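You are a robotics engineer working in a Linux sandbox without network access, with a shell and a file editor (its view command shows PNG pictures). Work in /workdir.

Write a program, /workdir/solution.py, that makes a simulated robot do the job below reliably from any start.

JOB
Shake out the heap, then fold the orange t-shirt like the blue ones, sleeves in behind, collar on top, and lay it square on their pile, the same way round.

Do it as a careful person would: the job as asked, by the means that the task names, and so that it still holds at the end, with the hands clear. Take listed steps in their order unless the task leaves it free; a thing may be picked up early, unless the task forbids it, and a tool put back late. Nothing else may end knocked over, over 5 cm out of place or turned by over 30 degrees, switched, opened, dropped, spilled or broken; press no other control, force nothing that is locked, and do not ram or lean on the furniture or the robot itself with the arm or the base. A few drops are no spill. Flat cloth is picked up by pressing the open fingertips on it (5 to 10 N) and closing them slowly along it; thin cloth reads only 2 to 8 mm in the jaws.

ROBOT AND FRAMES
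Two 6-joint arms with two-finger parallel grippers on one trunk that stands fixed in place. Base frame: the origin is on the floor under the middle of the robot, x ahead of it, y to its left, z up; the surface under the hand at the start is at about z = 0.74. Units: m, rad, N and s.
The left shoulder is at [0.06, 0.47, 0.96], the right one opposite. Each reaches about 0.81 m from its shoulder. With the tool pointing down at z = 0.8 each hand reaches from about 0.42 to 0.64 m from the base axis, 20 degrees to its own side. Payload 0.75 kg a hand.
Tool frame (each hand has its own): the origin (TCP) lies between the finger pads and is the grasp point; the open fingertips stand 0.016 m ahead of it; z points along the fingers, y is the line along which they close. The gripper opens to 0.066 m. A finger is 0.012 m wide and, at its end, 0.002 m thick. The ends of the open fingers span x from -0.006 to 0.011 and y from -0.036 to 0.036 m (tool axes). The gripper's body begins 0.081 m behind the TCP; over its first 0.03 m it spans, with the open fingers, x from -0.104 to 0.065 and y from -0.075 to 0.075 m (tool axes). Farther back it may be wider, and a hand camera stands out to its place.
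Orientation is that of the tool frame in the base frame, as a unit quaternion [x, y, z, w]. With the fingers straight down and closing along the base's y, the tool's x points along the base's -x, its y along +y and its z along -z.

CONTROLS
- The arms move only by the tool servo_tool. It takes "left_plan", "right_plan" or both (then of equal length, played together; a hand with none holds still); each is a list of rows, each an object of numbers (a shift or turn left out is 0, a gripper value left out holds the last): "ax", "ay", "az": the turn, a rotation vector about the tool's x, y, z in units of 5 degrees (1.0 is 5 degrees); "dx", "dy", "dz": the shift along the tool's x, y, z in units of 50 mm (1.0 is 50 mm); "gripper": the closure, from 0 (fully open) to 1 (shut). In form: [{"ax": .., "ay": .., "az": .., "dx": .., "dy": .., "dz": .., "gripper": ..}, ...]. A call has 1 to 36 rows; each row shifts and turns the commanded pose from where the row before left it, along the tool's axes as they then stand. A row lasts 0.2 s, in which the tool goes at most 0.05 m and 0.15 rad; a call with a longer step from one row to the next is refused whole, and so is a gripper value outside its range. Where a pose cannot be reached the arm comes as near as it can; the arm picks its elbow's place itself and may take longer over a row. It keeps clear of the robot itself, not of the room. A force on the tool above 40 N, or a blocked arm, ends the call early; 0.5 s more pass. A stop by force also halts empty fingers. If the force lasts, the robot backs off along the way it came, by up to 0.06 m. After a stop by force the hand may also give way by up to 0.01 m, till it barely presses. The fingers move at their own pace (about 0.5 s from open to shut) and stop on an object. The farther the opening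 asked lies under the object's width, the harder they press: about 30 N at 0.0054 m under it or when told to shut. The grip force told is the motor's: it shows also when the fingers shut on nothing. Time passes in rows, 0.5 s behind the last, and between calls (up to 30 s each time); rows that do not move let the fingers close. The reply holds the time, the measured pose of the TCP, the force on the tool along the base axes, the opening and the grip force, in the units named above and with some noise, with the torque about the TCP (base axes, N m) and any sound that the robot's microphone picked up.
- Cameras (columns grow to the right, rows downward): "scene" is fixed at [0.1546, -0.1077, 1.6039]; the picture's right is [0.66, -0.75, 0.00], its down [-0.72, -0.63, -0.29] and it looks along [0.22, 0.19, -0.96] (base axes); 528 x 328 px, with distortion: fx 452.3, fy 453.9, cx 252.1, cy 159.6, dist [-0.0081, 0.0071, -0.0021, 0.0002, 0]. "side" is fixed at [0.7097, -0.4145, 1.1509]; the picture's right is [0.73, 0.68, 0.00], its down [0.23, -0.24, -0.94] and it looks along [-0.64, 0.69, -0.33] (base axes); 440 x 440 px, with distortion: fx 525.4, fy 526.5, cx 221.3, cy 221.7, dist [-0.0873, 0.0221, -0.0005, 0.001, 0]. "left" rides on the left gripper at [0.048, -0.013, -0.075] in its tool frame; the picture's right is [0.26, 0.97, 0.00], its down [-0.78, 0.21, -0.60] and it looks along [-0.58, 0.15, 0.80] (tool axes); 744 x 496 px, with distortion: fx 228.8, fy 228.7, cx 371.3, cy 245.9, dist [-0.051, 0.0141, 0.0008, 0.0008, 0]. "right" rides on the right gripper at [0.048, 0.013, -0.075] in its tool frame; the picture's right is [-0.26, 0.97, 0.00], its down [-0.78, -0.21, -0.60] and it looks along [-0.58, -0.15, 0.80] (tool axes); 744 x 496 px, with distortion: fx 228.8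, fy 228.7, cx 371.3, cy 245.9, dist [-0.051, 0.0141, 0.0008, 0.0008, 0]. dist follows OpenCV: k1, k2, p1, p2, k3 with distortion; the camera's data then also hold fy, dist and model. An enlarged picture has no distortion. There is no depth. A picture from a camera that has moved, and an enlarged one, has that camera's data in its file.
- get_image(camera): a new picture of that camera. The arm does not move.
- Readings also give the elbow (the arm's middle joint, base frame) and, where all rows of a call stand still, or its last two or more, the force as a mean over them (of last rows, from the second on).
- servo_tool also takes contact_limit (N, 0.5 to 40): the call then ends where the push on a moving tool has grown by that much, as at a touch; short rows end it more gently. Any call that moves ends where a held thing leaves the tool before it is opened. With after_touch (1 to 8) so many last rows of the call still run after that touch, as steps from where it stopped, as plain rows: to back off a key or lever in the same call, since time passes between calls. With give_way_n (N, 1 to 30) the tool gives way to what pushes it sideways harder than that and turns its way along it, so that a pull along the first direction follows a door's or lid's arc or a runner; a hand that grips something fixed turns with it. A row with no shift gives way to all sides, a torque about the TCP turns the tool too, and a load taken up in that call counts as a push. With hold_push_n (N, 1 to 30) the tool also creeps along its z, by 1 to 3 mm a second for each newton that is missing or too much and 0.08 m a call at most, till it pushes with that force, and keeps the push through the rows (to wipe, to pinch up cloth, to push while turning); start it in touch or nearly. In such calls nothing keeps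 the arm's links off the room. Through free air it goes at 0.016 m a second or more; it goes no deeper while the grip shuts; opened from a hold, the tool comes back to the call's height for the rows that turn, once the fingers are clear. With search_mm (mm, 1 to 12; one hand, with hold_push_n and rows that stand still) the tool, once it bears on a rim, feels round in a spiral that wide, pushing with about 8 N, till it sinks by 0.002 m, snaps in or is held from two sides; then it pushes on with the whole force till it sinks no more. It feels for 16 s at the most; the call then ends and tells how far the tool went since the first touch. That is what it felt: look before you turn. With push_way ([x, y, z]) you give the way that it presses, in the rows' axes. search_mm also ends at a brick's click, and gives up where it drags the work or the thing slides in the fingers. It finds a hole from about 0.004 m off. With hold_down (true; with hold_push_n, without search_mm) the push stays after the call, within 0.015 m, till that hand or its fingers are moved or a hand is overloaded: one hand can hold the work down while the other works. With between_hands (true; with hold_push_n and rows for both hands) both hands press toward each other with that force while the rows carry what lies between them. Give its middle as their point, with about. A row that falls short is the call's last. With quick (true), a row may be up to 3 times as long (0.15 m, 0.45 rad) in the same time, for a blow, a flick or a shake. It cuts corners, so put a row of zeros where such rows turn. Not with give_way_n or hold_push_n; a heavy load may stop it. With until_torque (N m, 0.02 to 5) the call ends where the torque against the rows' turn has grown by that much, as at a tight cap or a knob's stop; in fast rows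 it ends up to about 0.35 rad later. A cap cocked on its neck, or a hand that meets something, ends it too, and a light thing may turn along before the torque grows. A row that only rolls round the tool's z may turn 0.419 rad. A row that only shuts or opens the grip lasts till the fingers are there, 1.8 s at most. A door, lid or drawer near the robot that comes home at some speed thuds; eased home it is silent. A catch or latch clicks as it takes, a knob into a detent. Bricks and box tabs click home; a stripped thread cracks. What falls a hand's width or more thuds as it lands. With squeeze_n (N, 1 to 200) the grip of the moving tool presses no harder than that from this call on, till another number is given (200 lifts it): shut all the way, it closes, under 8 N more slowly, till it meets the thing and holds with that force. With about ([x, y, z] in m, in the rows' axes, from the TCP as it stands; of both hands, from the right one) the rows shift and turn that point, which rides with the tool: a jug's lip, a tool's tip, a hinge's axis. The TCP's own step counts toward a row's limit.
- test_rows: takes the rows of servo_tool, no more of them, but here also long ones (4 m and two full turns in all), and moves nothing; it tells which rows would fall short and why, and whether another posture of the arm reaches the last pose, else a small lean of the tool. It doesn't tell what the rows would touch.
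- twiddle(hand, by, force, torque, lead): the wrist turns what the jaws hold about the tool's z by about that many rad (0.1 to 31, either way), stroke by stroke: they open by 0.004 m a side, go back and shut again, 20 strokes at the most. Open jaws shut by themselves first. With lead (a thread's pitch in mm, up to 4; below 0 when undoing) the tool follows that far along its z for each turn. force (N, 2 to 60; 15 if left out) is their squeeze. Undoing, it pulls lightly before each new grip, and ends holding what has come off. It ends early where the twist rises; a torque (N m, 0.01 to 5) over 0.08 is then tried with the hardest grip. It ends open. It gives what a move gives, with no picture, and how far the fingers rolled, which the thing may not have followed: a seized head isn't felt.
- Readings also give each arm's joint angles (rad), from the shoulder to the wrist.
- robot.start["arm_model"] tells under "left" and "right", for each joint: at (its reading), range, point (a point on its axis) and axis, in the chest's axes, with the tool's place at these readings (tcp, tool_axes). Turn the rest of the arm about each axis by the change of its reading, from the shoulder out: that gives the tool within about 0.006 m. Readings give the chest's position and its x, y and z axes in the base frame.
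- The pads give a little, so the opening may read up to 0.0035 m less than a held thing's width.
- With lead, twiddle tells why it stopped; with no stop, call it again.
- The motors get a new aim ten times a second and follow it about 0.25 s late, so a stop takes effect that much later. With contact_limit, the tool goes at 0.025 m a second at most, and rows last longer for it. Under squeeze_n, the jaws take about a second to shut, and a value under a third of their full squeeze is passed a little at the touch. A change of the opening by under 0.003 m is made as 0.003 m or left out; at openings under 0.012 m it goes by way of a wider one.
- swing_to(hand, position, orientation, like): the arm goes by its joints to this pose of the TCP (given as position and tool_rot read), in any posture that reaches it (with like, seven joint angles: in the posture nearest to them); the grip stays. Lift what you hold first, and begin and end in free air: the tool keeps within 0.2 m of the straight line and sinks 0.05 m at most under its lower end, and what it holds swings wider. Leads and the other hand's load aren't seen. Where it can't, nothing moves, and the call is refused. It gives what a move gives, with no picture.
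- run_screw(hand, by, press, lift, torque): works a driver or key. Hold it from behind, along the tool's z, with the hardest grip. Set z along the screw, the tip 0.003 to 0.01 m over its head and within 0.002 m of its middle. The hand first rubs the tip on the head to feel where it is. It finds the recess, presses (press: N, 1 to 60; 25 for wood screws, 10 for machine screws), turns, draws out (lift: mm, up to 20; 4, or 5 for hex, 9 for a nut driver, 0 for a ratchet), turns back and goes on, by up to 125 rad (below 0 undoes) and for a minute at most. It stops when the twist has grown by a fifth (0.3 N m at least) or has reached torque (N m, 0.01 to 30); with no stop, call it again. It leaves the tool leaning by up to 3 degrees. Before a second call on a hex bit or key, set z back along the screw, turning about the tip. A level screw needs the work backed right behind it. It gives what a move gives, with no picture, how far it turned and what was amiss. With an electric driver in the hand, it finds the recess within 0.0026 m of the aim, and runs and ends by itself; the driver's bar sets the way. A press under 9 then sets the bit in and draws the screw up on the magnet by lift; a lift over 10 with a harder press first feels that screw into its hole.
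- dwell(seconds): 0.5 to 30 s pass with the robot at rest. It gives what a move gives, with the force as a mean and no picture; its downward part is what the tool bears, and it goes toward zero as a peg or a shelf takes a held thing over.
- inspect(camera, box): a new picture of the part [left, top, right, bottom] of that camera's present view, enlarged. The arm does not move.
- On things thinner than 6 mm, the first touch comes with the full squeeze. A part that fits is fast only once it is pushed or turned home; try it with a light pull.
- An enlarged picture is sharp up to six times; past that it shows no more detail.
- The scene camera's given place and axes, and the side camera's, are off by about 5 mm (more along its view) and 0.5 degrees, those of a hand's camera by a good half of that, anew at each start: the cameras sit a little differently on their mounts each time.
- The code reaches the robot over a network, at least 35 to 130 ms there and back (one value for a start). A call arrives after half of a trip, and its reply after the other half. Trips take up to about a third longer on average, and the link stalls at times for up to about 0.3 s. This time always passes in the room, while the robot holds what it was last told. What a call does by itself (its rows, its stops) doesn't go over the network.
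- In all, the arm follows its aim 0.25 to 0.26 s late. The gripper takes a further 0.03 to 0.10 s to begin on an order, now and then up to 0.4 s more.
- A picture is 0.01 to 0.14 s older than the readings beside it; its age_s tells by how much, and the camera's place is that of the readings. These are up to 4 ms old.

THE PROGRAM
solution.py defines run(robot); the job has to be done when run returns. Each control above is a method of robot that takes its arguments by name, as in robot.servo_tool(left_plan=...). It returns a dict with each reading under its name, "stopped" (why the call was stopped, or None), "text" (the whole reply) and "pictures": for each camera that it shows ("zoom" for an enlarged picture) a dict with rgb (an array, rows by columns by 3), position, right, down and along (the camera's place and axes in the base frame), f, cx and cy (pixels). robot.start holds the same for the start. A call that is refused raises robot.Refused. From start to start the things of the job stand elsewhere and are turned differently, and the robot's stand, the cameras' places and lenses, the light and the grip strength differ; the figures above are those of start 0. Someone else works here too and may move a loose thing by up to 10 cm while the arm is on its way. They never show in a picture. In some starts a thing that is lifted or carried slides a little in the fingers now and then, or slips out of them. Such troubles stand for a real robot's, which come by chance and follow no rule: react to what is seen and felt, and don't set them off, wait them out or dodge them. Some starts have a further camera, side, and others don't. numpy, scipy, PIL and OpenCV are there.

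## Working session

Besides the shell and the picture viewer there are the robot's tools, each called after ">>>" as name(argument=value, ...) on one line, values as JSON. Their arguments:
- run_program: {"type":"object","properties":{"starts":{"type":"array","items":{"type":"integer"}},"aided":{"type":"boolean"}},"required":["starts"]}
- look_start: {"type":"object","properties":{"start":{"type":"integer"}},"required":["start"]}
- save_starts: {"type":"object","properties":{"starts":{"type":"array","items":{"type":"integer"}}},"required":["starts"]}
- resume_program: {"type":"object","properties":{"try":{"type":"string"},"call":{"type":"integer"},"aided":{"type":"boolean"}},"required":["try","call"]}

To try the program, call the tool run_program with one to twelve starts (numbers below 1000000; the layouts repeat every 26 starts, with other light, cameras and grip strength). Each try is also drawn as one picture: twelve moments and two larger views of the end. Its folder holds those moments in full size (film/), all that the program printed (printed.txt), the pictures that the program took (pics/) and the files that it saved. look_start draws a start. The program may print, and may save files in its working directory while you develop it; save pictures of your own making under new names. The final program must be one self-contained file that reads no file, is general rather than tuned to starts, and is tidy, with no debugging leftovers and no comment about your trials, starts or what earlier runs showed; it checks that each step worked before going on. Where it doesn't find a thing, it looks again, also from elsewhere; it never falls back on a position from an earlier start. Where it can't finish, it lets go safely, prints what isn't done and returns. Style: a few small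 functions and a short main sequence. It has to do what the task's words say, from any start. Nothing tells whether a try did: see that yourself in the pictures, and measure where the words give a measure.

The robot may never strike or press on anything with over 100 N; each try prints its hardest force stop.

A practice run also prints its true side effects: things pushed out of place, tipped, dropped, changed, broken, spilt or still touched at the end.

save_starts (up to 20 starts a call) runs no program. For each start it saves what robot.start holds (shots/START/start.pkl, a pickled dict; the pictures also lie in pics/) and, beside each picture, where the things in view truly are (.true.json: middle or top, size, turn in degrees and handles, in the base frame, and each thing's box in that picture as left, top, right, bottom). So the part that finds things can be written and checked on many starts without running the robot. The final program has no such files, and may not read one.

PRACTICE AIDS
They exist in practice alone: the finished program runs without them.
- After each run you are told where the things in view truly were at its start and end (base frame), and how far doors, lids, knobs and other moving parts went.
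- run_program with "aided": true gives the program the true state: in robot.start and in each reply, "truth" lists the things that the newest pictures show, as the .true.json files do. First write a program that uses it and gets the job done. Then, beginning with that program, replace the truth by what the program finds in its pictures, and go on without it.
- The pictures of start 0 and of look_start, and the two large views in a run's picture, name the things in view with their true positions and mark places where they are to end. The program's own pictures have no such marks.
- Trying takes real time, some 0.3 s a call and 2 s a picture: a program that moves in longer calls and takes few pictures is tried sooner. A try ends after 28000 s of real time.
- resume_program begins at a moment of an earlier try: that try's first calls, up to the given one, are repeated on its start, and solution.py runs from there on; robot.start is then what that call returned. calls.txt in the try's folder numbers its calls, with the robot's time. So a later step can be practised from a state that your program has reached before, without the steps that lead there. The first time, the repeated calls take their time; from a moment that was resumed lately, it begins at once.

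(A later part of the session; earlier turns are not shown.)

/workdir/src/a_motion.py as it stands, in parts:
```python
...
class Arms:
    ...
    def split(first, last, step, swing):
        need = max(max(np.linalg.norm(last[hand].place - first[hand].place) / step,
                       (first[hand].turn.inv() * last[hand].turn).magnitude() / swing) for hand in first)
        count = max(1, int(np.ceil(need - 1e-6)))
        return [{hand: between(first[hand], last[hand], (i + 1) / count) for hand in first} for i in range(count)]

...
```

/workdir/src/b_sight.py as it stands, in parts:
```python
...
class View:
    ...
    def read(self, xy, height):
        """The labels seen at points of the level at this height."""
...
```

View /workdir/t.png

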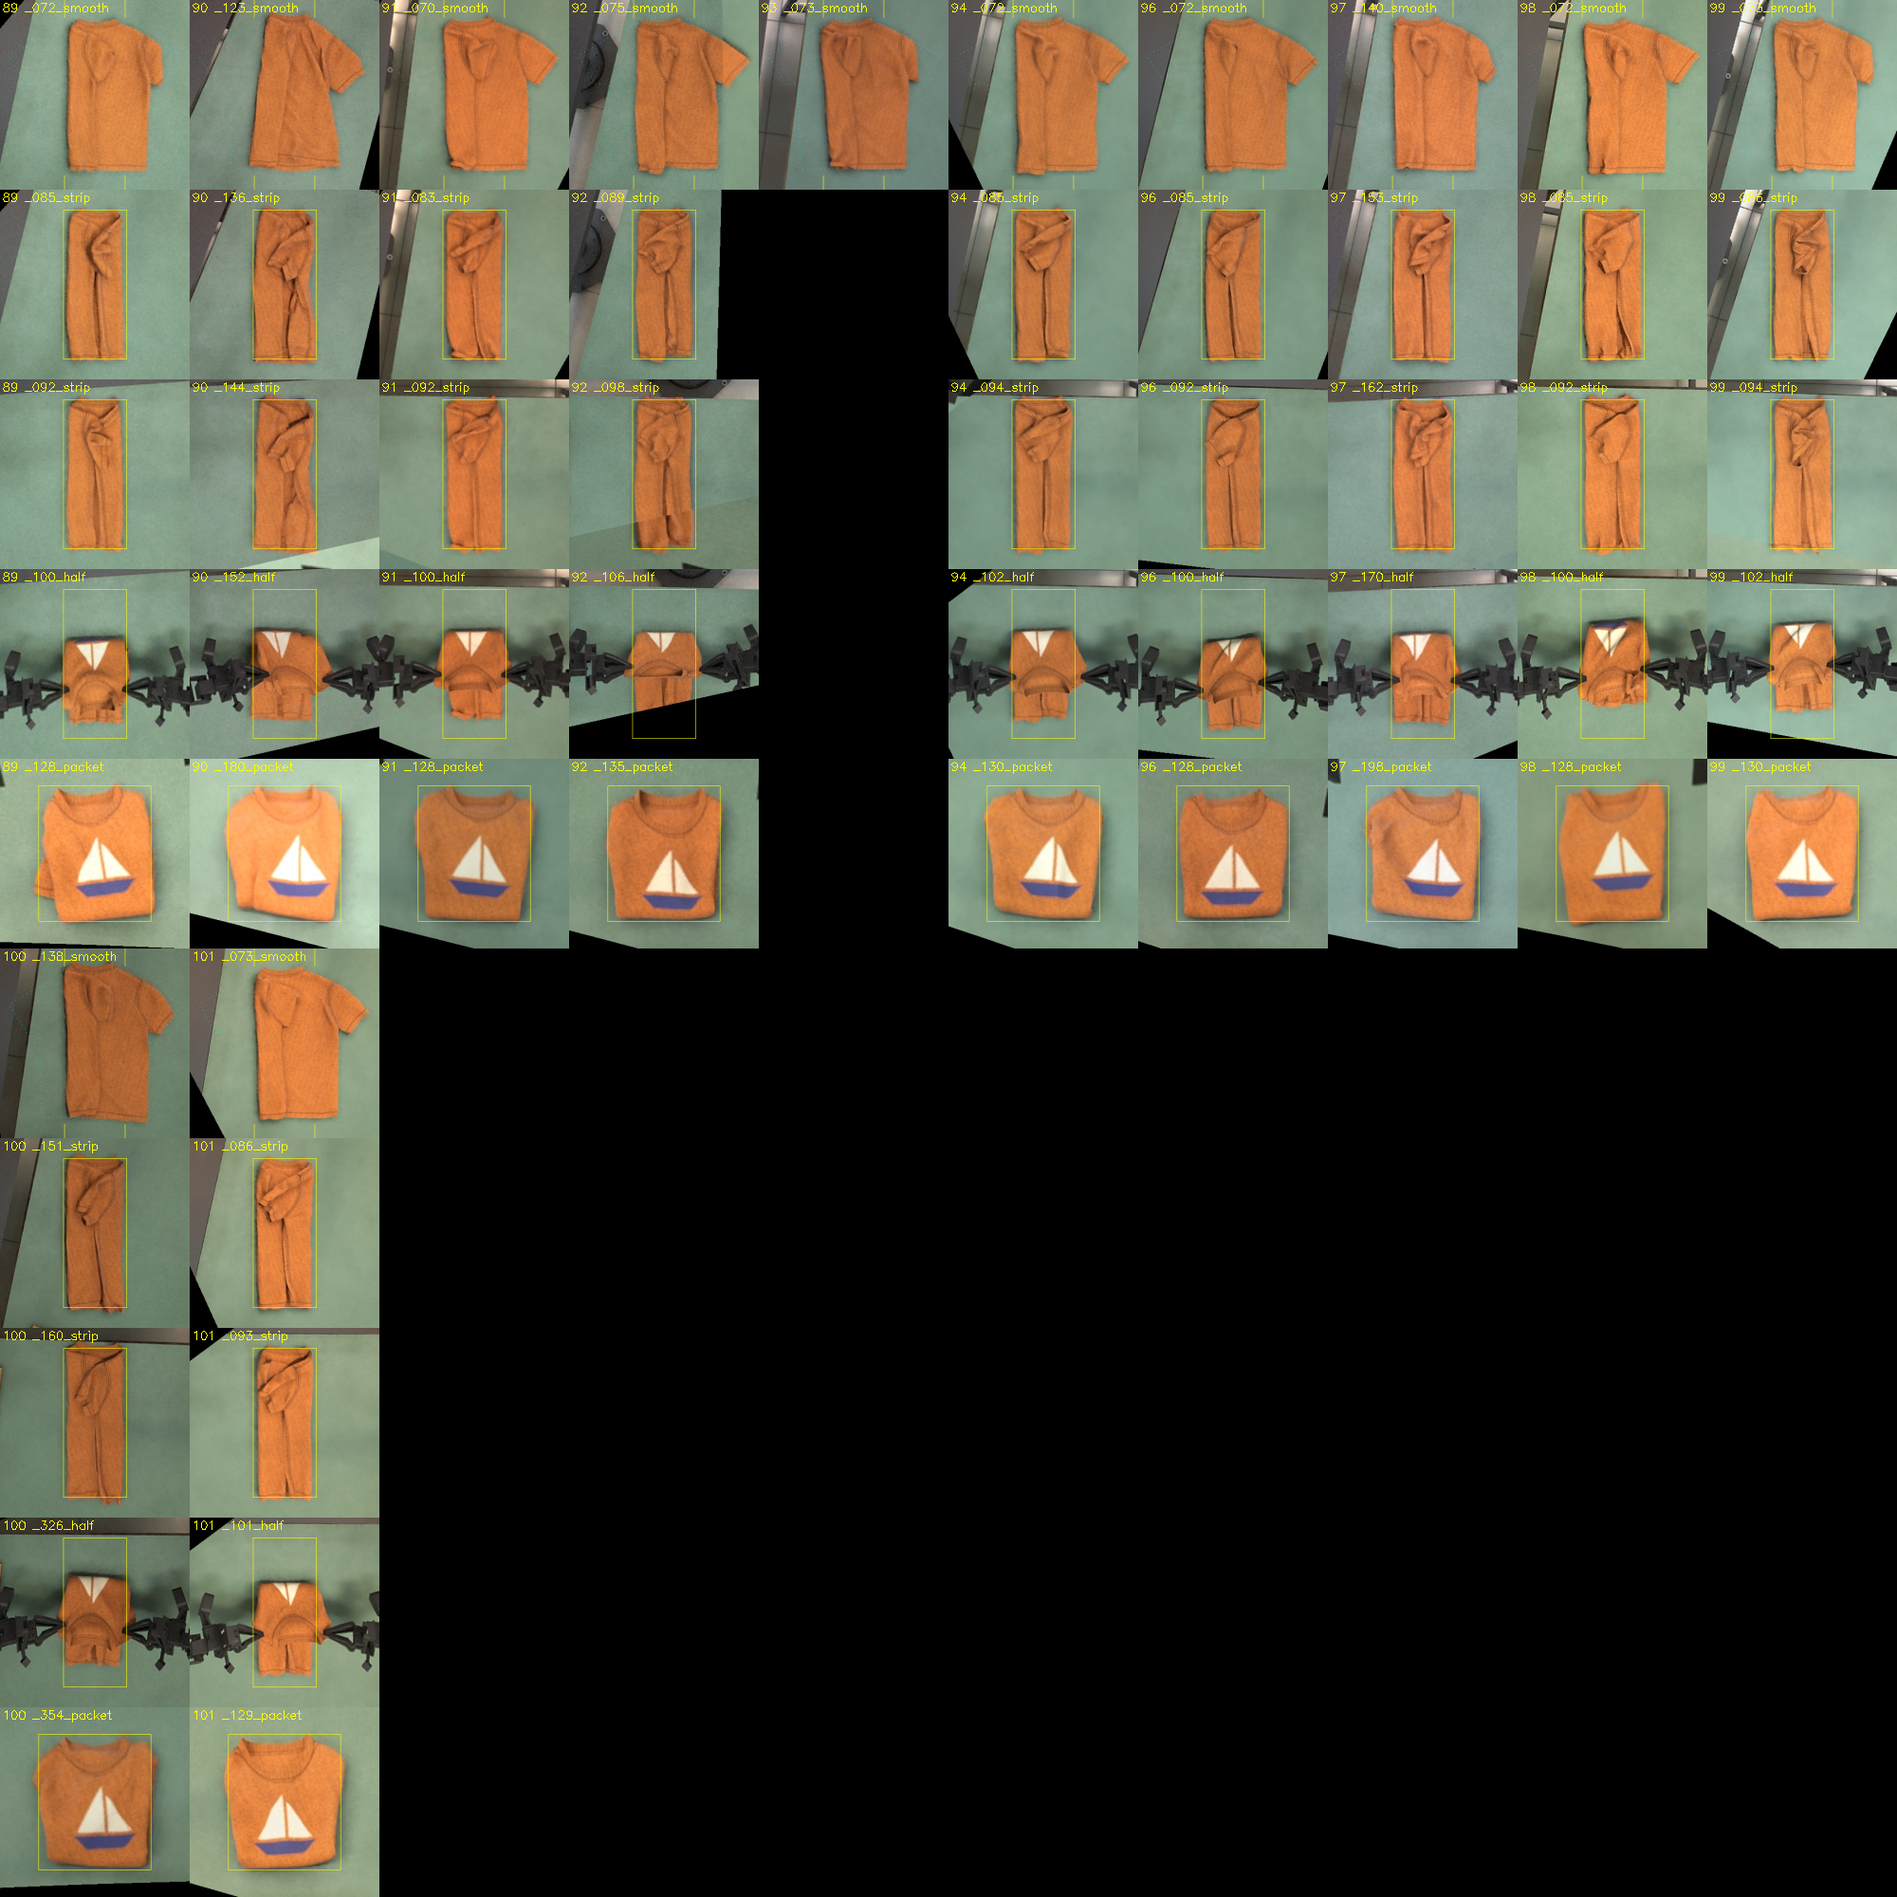

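```bash
cd /workdir; sed -n '/^first/,$p' runs/067_start91/log.txt | cut -c1-140 | head -50; sed -n '/^nudge/,$p' runs/067_start96/log.txt | cut -c1-140 | head -8;  grep -B4 -A1 '^35 ' runs/067_start90/log.txt | cut -c1-220; python3 - <<'E'
import cv2,glob,numpy as np
fs=[]
for s in (91,92,96): fs+=[(s,f) for f in sorted(glob.glob(f'/workdir/runs/067_start{s}/top_*.png'))[-1:]+sorted(glob.glob(f'/workdir/runs/067_start{s}/end_*.png'))]
fs+=[(93,f) for f in sorted(glob.glob('/workdir/runs/067_start93/snap_*.png'))[4:]]
ims=[]
for s,f in fs:
    im=cv2.resize(cv2.imread(f),(280,280)); cv2.putText(im,f'{s} '+f.split('/')[-1][:-4],(2,12),0,.45,(0,255,255)); ims.append(im)
while len(ims)%7: ims.append(ims[0]*0)
cv2.imwrite('/workdir/t.png',np.vstack([np.hstack(ims[i:i+7]) for i in range(0,len(ims),7)]))
E
```

```text
first 0.372 aside 0.042 askew -0.9 yaw -4.3
142 [rise<draw_over] t=199.1 r:[0.64, -0.391, 0.784] e=[-5, 1, -14] o=7.1 F=[8.5, 1.3, -3.8] 
143 [draw_over<stack] t=203.2 r:[0.388, -0.596, 0.841] e=[0, 7, -4] o=7.1 F=[7.2, -3.5, -3.3] 
144 [set_down<draw_over] t=204.4 r:[0.357, -0.626, 0.823] e=[3, 6, 2] o=7.1 F=[1.8, 0.6, 3.7] 
145 [set_down<draw_over] t=205.8 r:[0.357, -0.626, 0.823] e=[3, 6, 2] o=33.1 F=[1.1, -0.4, -0.9] 
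146 [set_down<draw_over] t=207.1 r:[0.326, -0.64, 0.897] e=[-2, 8, -8] o=33.1 F=[-0.6, 1.3, -4.7] 
STEP square_up 146 t=207
147 [look_down_on<true_look] t=208.3 r:[0.421, -0.527, 1.098] e=[-4, 1, -4] o=66.0 F=[-7.9, 1.9, -4.1] 
148 [look_down_on<true_look] t=209.0 r:[0.422, -0.528, 1.1] e=[-3, -1, -2] o=66.0 F=[-8.4, 1.8, -5.1] 
END [0.455, -0.566, 5.354, 0.208, 0.236, 0.804] off [0.004 0.005] turn 5.0 edges 0.006
nudge yaw -2.9 [-0.087 -0.078] [-0.011  0.001]
150 [pinch<nudge] t=210.2 r:[0.372, -0.507, 0.936] e=[1, -2, 0] o=49.9 F=[7.7, -1.0, -1.7] 
151 [pinch<nudge] t=211.4 r:[0.372, -0.505, 0.856] e=[2, 0, 5] o=49.9 F=[0.4, -0.1, 3.3] 
  edge shift right -1 0 spot [ 0.369 -0.487] lean 0 off 0
153 [pinch<nudge] t=212.8 r:[0.374, -0.504, 0.811] e=[4, 3, 15] o=49.2 F=[-7.2, 1.3, 34.0] 
154 [pinch<nudge] t=214.4 r:[0.373, -0.506, 0.812] e=[4, 0, 4] o=4.6 F=[0.9, -2.1, 4.8] 
155 [nudge<square_up] t=215.5 r:[0.368, -0.497, 0.832] e=[-6, 1, -4] o=4.1 F=[0.7, -1.0, -6.1] 
156 [set_down<nudge] t=216.3 r:[0.375, -0.495, 0.824] e=[-5, 1, 2] o=4.1 F=[-7.0, -0.3, 1.8] 
157 [set_down<nudge] t=217.2 r:[0.378, -0.494, 0.824] e=[-3, 2, 2] o=33.1 F=[-2.9, -0.5, 2.5] 
158 [set_down<nudge] t=218.6 r:[0.373, -0.466, 0.901] e=[-5, 0, -5] o=33.1 F=[-0.4, -0.8, -4.0] 
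159 [look_down_on<true_look] t=219.8 r:[0.421, -0.527, 1.099] e=[-4, 0, -3] o=66.0 F=[-7.4, 2.5, -4.2] 
160 [look_down_on<true_look] t=220.5 r:[0.422, -0.527, 1.101] e=[-3, 1, -1] o=66.0 F=[-8.1, 1.4, -5.3] 
END [0.451, -0.557, 1.683, 0.214, 0.233, 0.801] off [-0.006  0.001] turn 1.4 edges 0.019
nudge yaw -0.9 [0.092 0.   ] [ 0.006 -0.003]
162 [pinch<nudge] t=221.9 r:[0.451, -0.629, 0.939] e=[-2, 2, 3] o=49.9 F=[1.5, -1.0, 3.3] 
163 [pinch<nudge] t=223.0 r:[0.452, -0.629, 0.854] e=[-1, 2, 3] o=49.9 F=[1.0, -1.2, 2.6] 
  edge shift right 2 0 spot [ 0.454 -0.649] lean 0 off 0
165 [pinch<nudge] t=224.5 r:[0.457, -0.632, 0.81] e=[3, 3, 13] o=50.4 F=[-2.1, 0.1, 21.9] 
166 [pinch<nudge] t=226.2 r:[0.46, -0.628, 0.812] e=[5, 6, 7] o=4.4 F=[-1.4, 2.4, 10.5] 
167 [nudge<square_up] t=227.3 r:[0.452, -0.625, 0.824] e=[-6, 8, -12] o=4.1 F=[-0.3, 0.5, -5.1] 
168 [set_down<nudge] t=228.1 r:[0.46, -0.633, 0.82] e=[-3, 9, -2] o=4.1 F=[-7.3, 4.1, 2.3] 
169 [set_down<nudge] t=229.0 r:[0.46, -0.634, 0.82] e=[-2, 8, -2] o=33.1 F=[-4.8, 3.2, 1.8] 
170 [set_down<nudge] t=230.4 r:[0.459, -0.665, 0.892] e=[-5, 7, -14] o=33.1 F=[1.4, -0.3, -5.4] 
171 [look_down_on<true_look] t=231.5 r:[0.423, -0.529, 1.095] e=[-2, -2, -7] o=66.0 F=[0.0, -0.6, -4.0] 
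172 [look_down_on<true_look] t=232.3 r:[0.422, -0.529, 1.096] e=[-3, -1, -6] o=66.0 F=[-0.3, -0.1, -5.4] 
END [0.456, -0.568, 1.957, 0.212, 0.229, 0.798] off [0.005 0.006] turn 1.6 edges 0.012
bare 0.013
174 [retire<release] t=234.0 r:[0.437, -0.365, 1.151] e=[-3, -5, 1] o=66.0 F=[-8.4, -1.3, -6.3] 
nudge yaw -3.1 [-0.088 -0.036] [-0.019 -0.001]
150 [pinch<nudge] t=218.9 r:[0.375, -0.452, 0.937] e=[0, 2, 1] o=50.0 F=[0.2, -1.3, 2.4] 
151 [pinch<nudge] t=220.3 r:[0.375, -0.451, 0.853] e=[0, 3, 2] o=50.0 F=[2.0, -1.1, 3.0] 
  edge shift right -8 0 spot [ 0.375 -0.437] lean 0 off 0
153 [pinch<nudge] t=222.2 r:[0.379, -0.461, 0.815] e=[4, 5, 18] o=49.9 F=[-2.5, 0.5, 6.8] !! stopped in row 4 (right hand): the force on the
TROUBLE stopped in row 4 (right hand): the force on the tool passed its limit at 42 N (the readings are from after the stop); the commanded 
154 [let_go<release] t=223.2 r:[0.38, -0.458, 0.816] e=[1, 3, 1] o=65.5 F=[-1.6, 1.3, 8.1] 
155 [let_go<release] t=224.5 r:[0.375, -0.46, 0.897] e=[-3, 2, -8] o=65.9 F=[-0.2, 0.8, -3.4] 
  edge shift left 2 0 spot [0.3   0.032] lean 0 off 0
32 [pinch<take_tip] t=47.0 l:[0.305, 0.019, 0.757] e=[-2, -8, 13] o=39.7 F=[-1.9, 5.6, 10.3] 
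33 [pinch<take_tip] t=48.8 l:[0.305, 0.02, 0.757] e=[-2, -7, 8] o=3.4 F=[-2.8, 5.1, 5.2] 
34 [rise<take_far_corners] t=49.9 l:[0.302, 0.026, 0.836] e=[-5, -1, -12] o=3.4 F=[0.2, -0.8, -5.3] 
35 [shake_out<persist] t=51.5 l:[0.362, 0.086, 0.948] e=[-138, -143, -232] o=3.0 F=[-0.3, -1.9, 2.4] r:[0.479, -0.221, 1.036] e=[-21, -91, -144] o=2.7 F=[9.9, 3.1, 0.2] !! stopped in row 5 (left hand): the force on the t
TROUBLE stopped in row 5 (left hand): the force on the tool passed its limit at 40 N (the readings are from after the stop); the commanded pose is now the measured one
```

View /workdir/t.png

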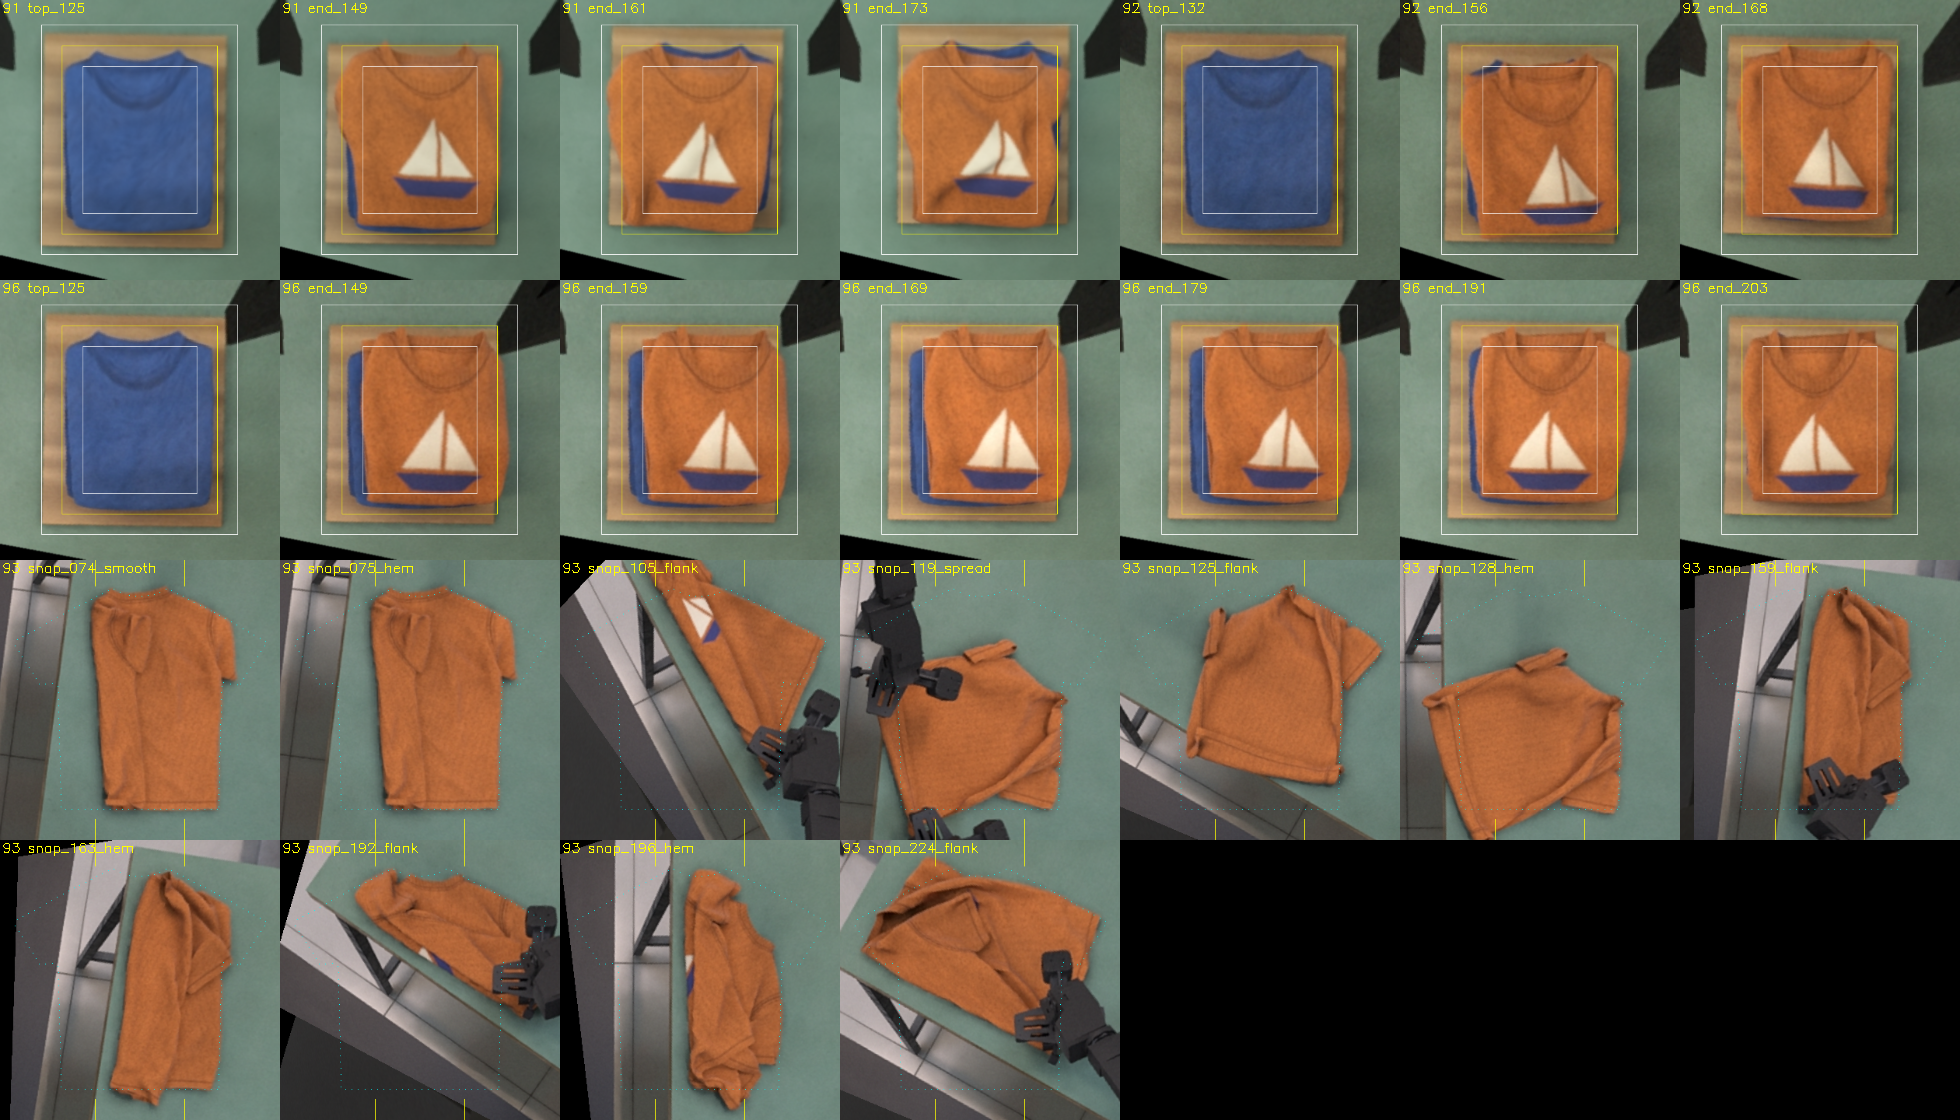

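```bash
cd /workdir; cat > dev/t4.py <<'E'
import glob,re,sys,cv2,numpy as np
def widths(f):
    im=cv2.imread(f).astype('f4')+4; m=(np.log(im[...,2]/im[...,0])>0.55)|((im[...,0]>im[...,1]*1.3))|(im.min(-1)>200)
    m=cv2.morphologyEx(m.astype('u1'),cv2.MORPH_OPEN,np.ones((3,3)))
    n,l,st,_=cv2.connectedComponentsWithStats(cv2.morphologyEx(m,cv2.MORPH_CLOSE,np.ones((9,9)))); m=l==l[180,150]
    k=0.32/360; out=[]
    for y in (0.08,0.055,0.0,-0.08):
        r=np.nonzero(m[int(180-y/k)])[0]; out.append('%d/%d'%((180-r[0])*k*1000,(r[-1]-180)*k*1000) if len(r) else '-')
    return ' '.join(out)
for d in sorted(sum([glob.glob(f'runs/{r}_start*') for r in sys.argv[1:]],[])):
    L=open(d+'/log.txt').read().split('\n'); pk=sorted(glob.glob(d+'/snap_*_packet.png'))
    gi=[i for i,l in enumerate(L) if l.startswith('gap')]
    for n,i in enumerate(gi):
        strip=[l for l in L[:i] if l.startswith('strip')][-1].split(',')[3]
        o=re.findall(r'o=([\d.]+)',L[i-1]); press=[l for l in L[:i] if 'pinch<fold_across' in l][-2]; F=[eval(x)[2] for x in re.findall(r'F=(\[[^\]]*\])',press)]
        es=[l.split()[3] for l in L[:i] if 'edge shift' in l][-2:]
        rest=L[i:gi[n+1] if n+1<len(gi) else None]
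        g=lambda k:([l for l in rest if l.startswith(k)] or [''])[0]
        call=int(L[i-1].split()[0]); f=[p for p in pk if int(p.split('_')[-2])>call]
        print(d[5:].replace('start',''),'strip',strip,L[i],'o',*o,'F',*F,'es',*es,'|',widths(f[0]) if f else '','|',','.join(g('packet').split(',')[3:]),'|',g('first')[6:],'|',','.join(g('END').split(',')[3:]))
E
python3 dev/t4.py 065 066 067
```

```text
065_64 strip  0.174 gap 0.181 o 4.0 3.8 F 8.2 19.2 es -3 11 | 97/96 98/98 92/94 80/82 |  0.201, 0.227, 0.848] | 0.363 aside -0.002 askew -1.5 yaw 3.0 (0.11, 0.13, 0.125, 0.09) |  0.202, 0.23, 0.833] off [-0.029 -0.015] turn 17.0 edges [[-0.045, -0.013], [-0.025, -0.012]]
065_65 strip  0.17 gap 0.194 o 3.8 3.5 F 12.3 15.3 es 22 -9 | 90/99 102/96 93/92 89/83 |  0.203, 0.22, 0.839] | 0.370 aside -0.010 askew 3.0 yaw -3.0 (0.11, 0.13, 0.125, 0.09) |  0.203, 0.218, 0.848] off [-0.011  0.003] turn 6.2 edges [[-0.022, 0.008], [-0.004, -0.001]]
065_67 strip  0.181 gap 0.183 o 3.5 4.3 F 0.2 1.1 es 3 -1 | 104/104 105/106 103/104 87/88 |  0.222, 0.22, 0.805] | 0.357 aside 0.030 askew -2.0 yaw -3.1 (0.11, 0.13, 0.125, 0.09) |  0.22, 0.221, 0.838] off [-0.008 -0.005] turn 6.3 edges [[-0.026, 0.002], [0.004, -0.01]]
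065_70 strip  0.164 gap 0.186 o 4.1 4.6 F 15.6 11.9 es 11 1 | 87/91 95/94 90/90 87/85 |  0.193, 0.216, 0.865] | 0.389 aside -0.012 askew 0.6 yaw 1.5 (0.11, 0.13, 0.125, 0.09) |  0.202, 0.221, 0.866] off [0.006 0.001] turn 2.3 edges [[-0.002, 0.003], [0.013, -0.002]]
065_72 strip  0.175 gap 0.188 o 4.9 4.1 F 14.2 17.4 es 4 2 | 85/97 95/97 92/91 82/83 |  0.203, 0.218, 0.833] | 0.386 aside -0.016 askew 2.2 yaw -0.4 (0.11, 0.13, 0.125, 0.09) |  0.204, 0.223, 0.857] off [-0.005 -0.011] turn 10.0 edges [[-0.018, -0.013], [0.001, -0.012]]
065_73 strip  0.168 gap 0.175 o 4.0 4.0 F 15.8 17.7 es 14 -1 | 87/91 92/94 90/90 83/88 |  0.19, 0.22, 0.839] | 0.370 aside -0.013 askew 0.4 yaw 2.2 (0.11, 0.13, 0.125, 0.09) |  0.19, 0.227, 0.864] off [-0.011 -0.006] turn 8.9 edges [[-0.017, -0.01], [-0.005, -0.007]]
065_74 strip  0.162 gap 0.186 o 3.5 4.0 F 9.0 22.3 es 13 0 | 86/85 100/99 95/94 81/89 |  0.205, 0.244, 0.809] | 0.352 aside -0.017 askew 1.7 yaw 0.9 (0.11, 0.13, 0.125, 0.09) |  0.195, 0.237, 0.828] off [-0.031 -0.032] turn 17.2 edges [[-0.04, -0.026], [-0.025, -0.026]]
066_77 strip  0.165 gap 0.176 o 6.1 4.6 F 18.5 17.2 es -3 -4 | 85/86 88/88 88/85 80/80 |  0.182, 0.227, 0.867] | 0.365 aside 0.036 askew -0.8 yaw -3.7 |  0.188, 0.223, 0.897] off [0.006 0.008] turn -0.8 edges 0.008
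066_78 strip  0.163 gap 0.164 o 3.9 3.6 F 15.4 11.0 es -10 -3 | 77/88 89/88 83/84 79/81 |  0.183, 0.229, 0.842] | 0.386 aside 0.036 askew 2.5 yaw -6.7 |  0.19, 0.223, 0.859] off [0.01  0.009] turn 0.8 edges 0.010
066_79 strip  0.163 gap 0.173 o 3.4 3.4 F 0.4 1.4 es 0 -1 | 83/87 86/87 83/81 74/76 |  0.178, 0.219, 0.857] | 0.347 aside 0.043 askew -3.6 yaw -2.1 |  0.179, 0.22, 0.879] off [-0.004  0.003] turn -1.5 edges 0.007
066_80 strip  0.168 gap 0.166 o 4.6 3.6 F 14.8 14.7 es -14 11 | 87/92 92/91 88/86 80/80 |  0.19, 0.234, 0.828] | 0.356 aside 0.050 askew -6.1 yaw -0.4 |  0.188, 0.225, 0.89] off [0.001 0.002] turn -1.8 edges 0.002
066_81 strip  0.164 gap 0.173 o 4.0 3.5 F 20.9 15.7 es -11 13 | 91/91 95/96 97/95 85/87 |  0.199, 0.23, 0.874] | 0.377 aside 0.034 askew -2.4 yaw -1.7 |  0.202, 0.228, 0.875] off [ 0.011 -0.005] turn -2.2 edges 0.019
066_82 strip  0.173 gap 0.188 o 3.7 3.5 F 13.8 14.2 es 4 7 | 90/97 96/97 95/94 85/82 |  0.2, 0.222, 0.845] | 0.367 aside 0.043 askew -3.6 yaw -1.9 |  0.19, 0.227, 0.874] off [0.017 0.005] turn -0.1 edges 0.016
066_83 strip  0.178 gap 0.205 o 3.6 3.3 F -1.7 2.1 es 5 3 | 95/100 101/100 96/94 88/85 |  0.206, 0.219, 0.848] | 0.370 aside 0.038 askew -5.8 yaw 1.1 |  0.213, 0.223, 0.842] off [-0.006 -0.012] turn 5.1 edges 0.018
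066_85 strip  0.19 gap 0.171 o 2.6 3.8 F 1.5 1.5 es -5 -13 | 104/103 104/104 96/100 93/92 |  0.215, 0.218, 0.859] |  | 
066_87 strip  0.162 gap 0.174 o 4.0 4.0 F 14.7 21.1 es -3 10 | 86/94 95/94 89/88 82/80 |  0.195, 0.219, 0.85] | 0.355 aside 0.034 askew -1.8 yaw -2.6 |  0.203, 0.233, 0.805] off [-0.008  0.002] turn -0.7 edges 0.008
066_88 strip  0.169 gap 0.157 o 3.4 3.7 F 10.4 14.2 es -14 3 | 95/84 90/88 88/90 84/84 |  0.194, 0.231, 0.849] | 0.380 aside 0.052 askew -3.5 yaw -2.7 |  0.198, 0.237, 0.842] off [-0.012 -0.002] turn 7.7 edges 0.021
067_100 strip  0.169 gap 0.186 o 2.9 3.6 F 7.2 16.0 es 17 -8 | 84/96 98/102 93/96 80/88 |  0.211, 0.223, 0.825] | 0.362 aside 0.038 askew -2.2 yaw -2.6 | 
067_101 strip  0.163 gap 0.186 o 3.5 3.5 F 10.7 12.6 es 10 1 | 95/92 100/100 95/91 81/85 |  0.205, 0.225, 0.833] | 0.371 aside 0.031 askew -3.7 yaw -0.2 |  0.205, 0.222, 0.842] off [-0.001 -0.006] turn -0.4 edges 0.014
067_89 strip  0.166 gap 0.167 o 4.2 3.6 F 7.4 15.5 es 8 -7 | 80/84 86/94 84/96 67/100 |  0.206, 0.235, 0.807] | 0.373 aside 0.065 askew -4.6 yaw -3.4 |  0.221, 0.231, 0.768] off [0.017 0.027] turn -10.8 edges 0.029
067_89 strip  0.178 gap 0.171 o 3.9 4.2 F 7.3 15.4 es 8 -8 | 88/86 95/94 95/91 91/88 |  0.193, 0.224, 0.903] | 0.373 aside 0.057 askew -2.0 yaw -5.0 |  0.197, 0.226, 0.868] off [-0.003  0.011] turn 4.9 edges 0.010
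067_90 strip  0.181 gap 0.175 o 3.4 3.6 F 10.8 18.4 es -5 7 | 86/87 96/96 95/94 79/84 |  0.197, 0.23, 0.826] | 0.364 aside 0.059 askew -7.1 yaw -0.4 |  0.195, 0.228, 0.817] off [-0.023 -0.009] turn 15.5 edges 0.034
067_91 strip  0.165 gap 0.182 o 3.7 4.4 F 6.3 7.7 es 15 -4 | 91/98 99/99 90/92 82/79 |  0.204, 0.23, 0.823] | 0.372 aside 0.042 askew -0.9 yaw -4.3 |  0.208, 0.236, 0.804] off [0.004 0.005] turn 5.0 edges 0.006
067_92 strip  0.172 gap 0.19 o 3.8 4.6 F 7.2 10.1 es 22 -7 | 85/96 91/96 95/90 82/87 |  0.196, 0.222, 0.87] | 0.375 aside 0.039 askew -2.1 yaw -2.7 |  0.197, 0.221, 0.868] off [ 0.003 -0.01 ] turn 4.7 edges 0.013
067_94 strip  0.168 gap 0.191 o 4.2 4.0 F 3.1 2.9 es 12 -2 | 91/95 99/99 88/92 81/82 |  0.203, 0.221, 0.829] | 0.380 aside 0.040 askew -1.0 yaw -3.8 |  0.212, 0.229, 0.804] off [-0.003 -0.   ] turn 6.2 edges 0.016
067_94 strip  0.168 gap 0.18 o 2.6 3.7 F 8.6 13.2 es 10 -3 |  |  |  | 
067_96 strip  0.163 gap 0.167 o 3.4 4.0 F 7.1 8.9 es 8 1 | 83/87 89/90 88/88 82/82 |  0.187, 0.22, 0.863] | 0.380 aside 0.037 askew -1.8 yaw -2.7 |  0.178, 0.222, 0.892] off [0.017 0.005] turn 3.3 edges 0.020
067_97 strip  0.173 gap 0.158 o 2.9 4.0 F 10.1 16.0 es -5 -11 | 83/94 95/96 85/92 84/85 |  0.196, 0.227, 0.835] | 0.382 aside 0.056 askew -1.8 yaw -5.0 |  0.211, 0.233, 0.797] off [-0.005  0.001] turn 4.2 edges 0.014
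067_98 strip  0.165 gap 0.17 o 4.6 4.1 F 11.7 6.3 es -11 10 | 78/88 82/88 89/85 78/82 |  0.182, 0.241, 0.856] | 0.380 aside 0.029 askew -0.2 yaw -3.3 |  0.199, 0.24, 0.84] off [ 0.002 -0.004] turn 0.2 edges 0.009
067_99 strip  0.172 gap 0.173 o 3.9 3.4 F 12.6 12.3 es 8 6 | 82/92 89/94 91/89 84/81 |  0.19, 0.226, 0.865] | 0.367 aside 0.043 askew -3.4 yaw -2.0 |  0.205, 0.229, 0.838] off [-0.005  0.008] turn 2.6 edges 0.011
```

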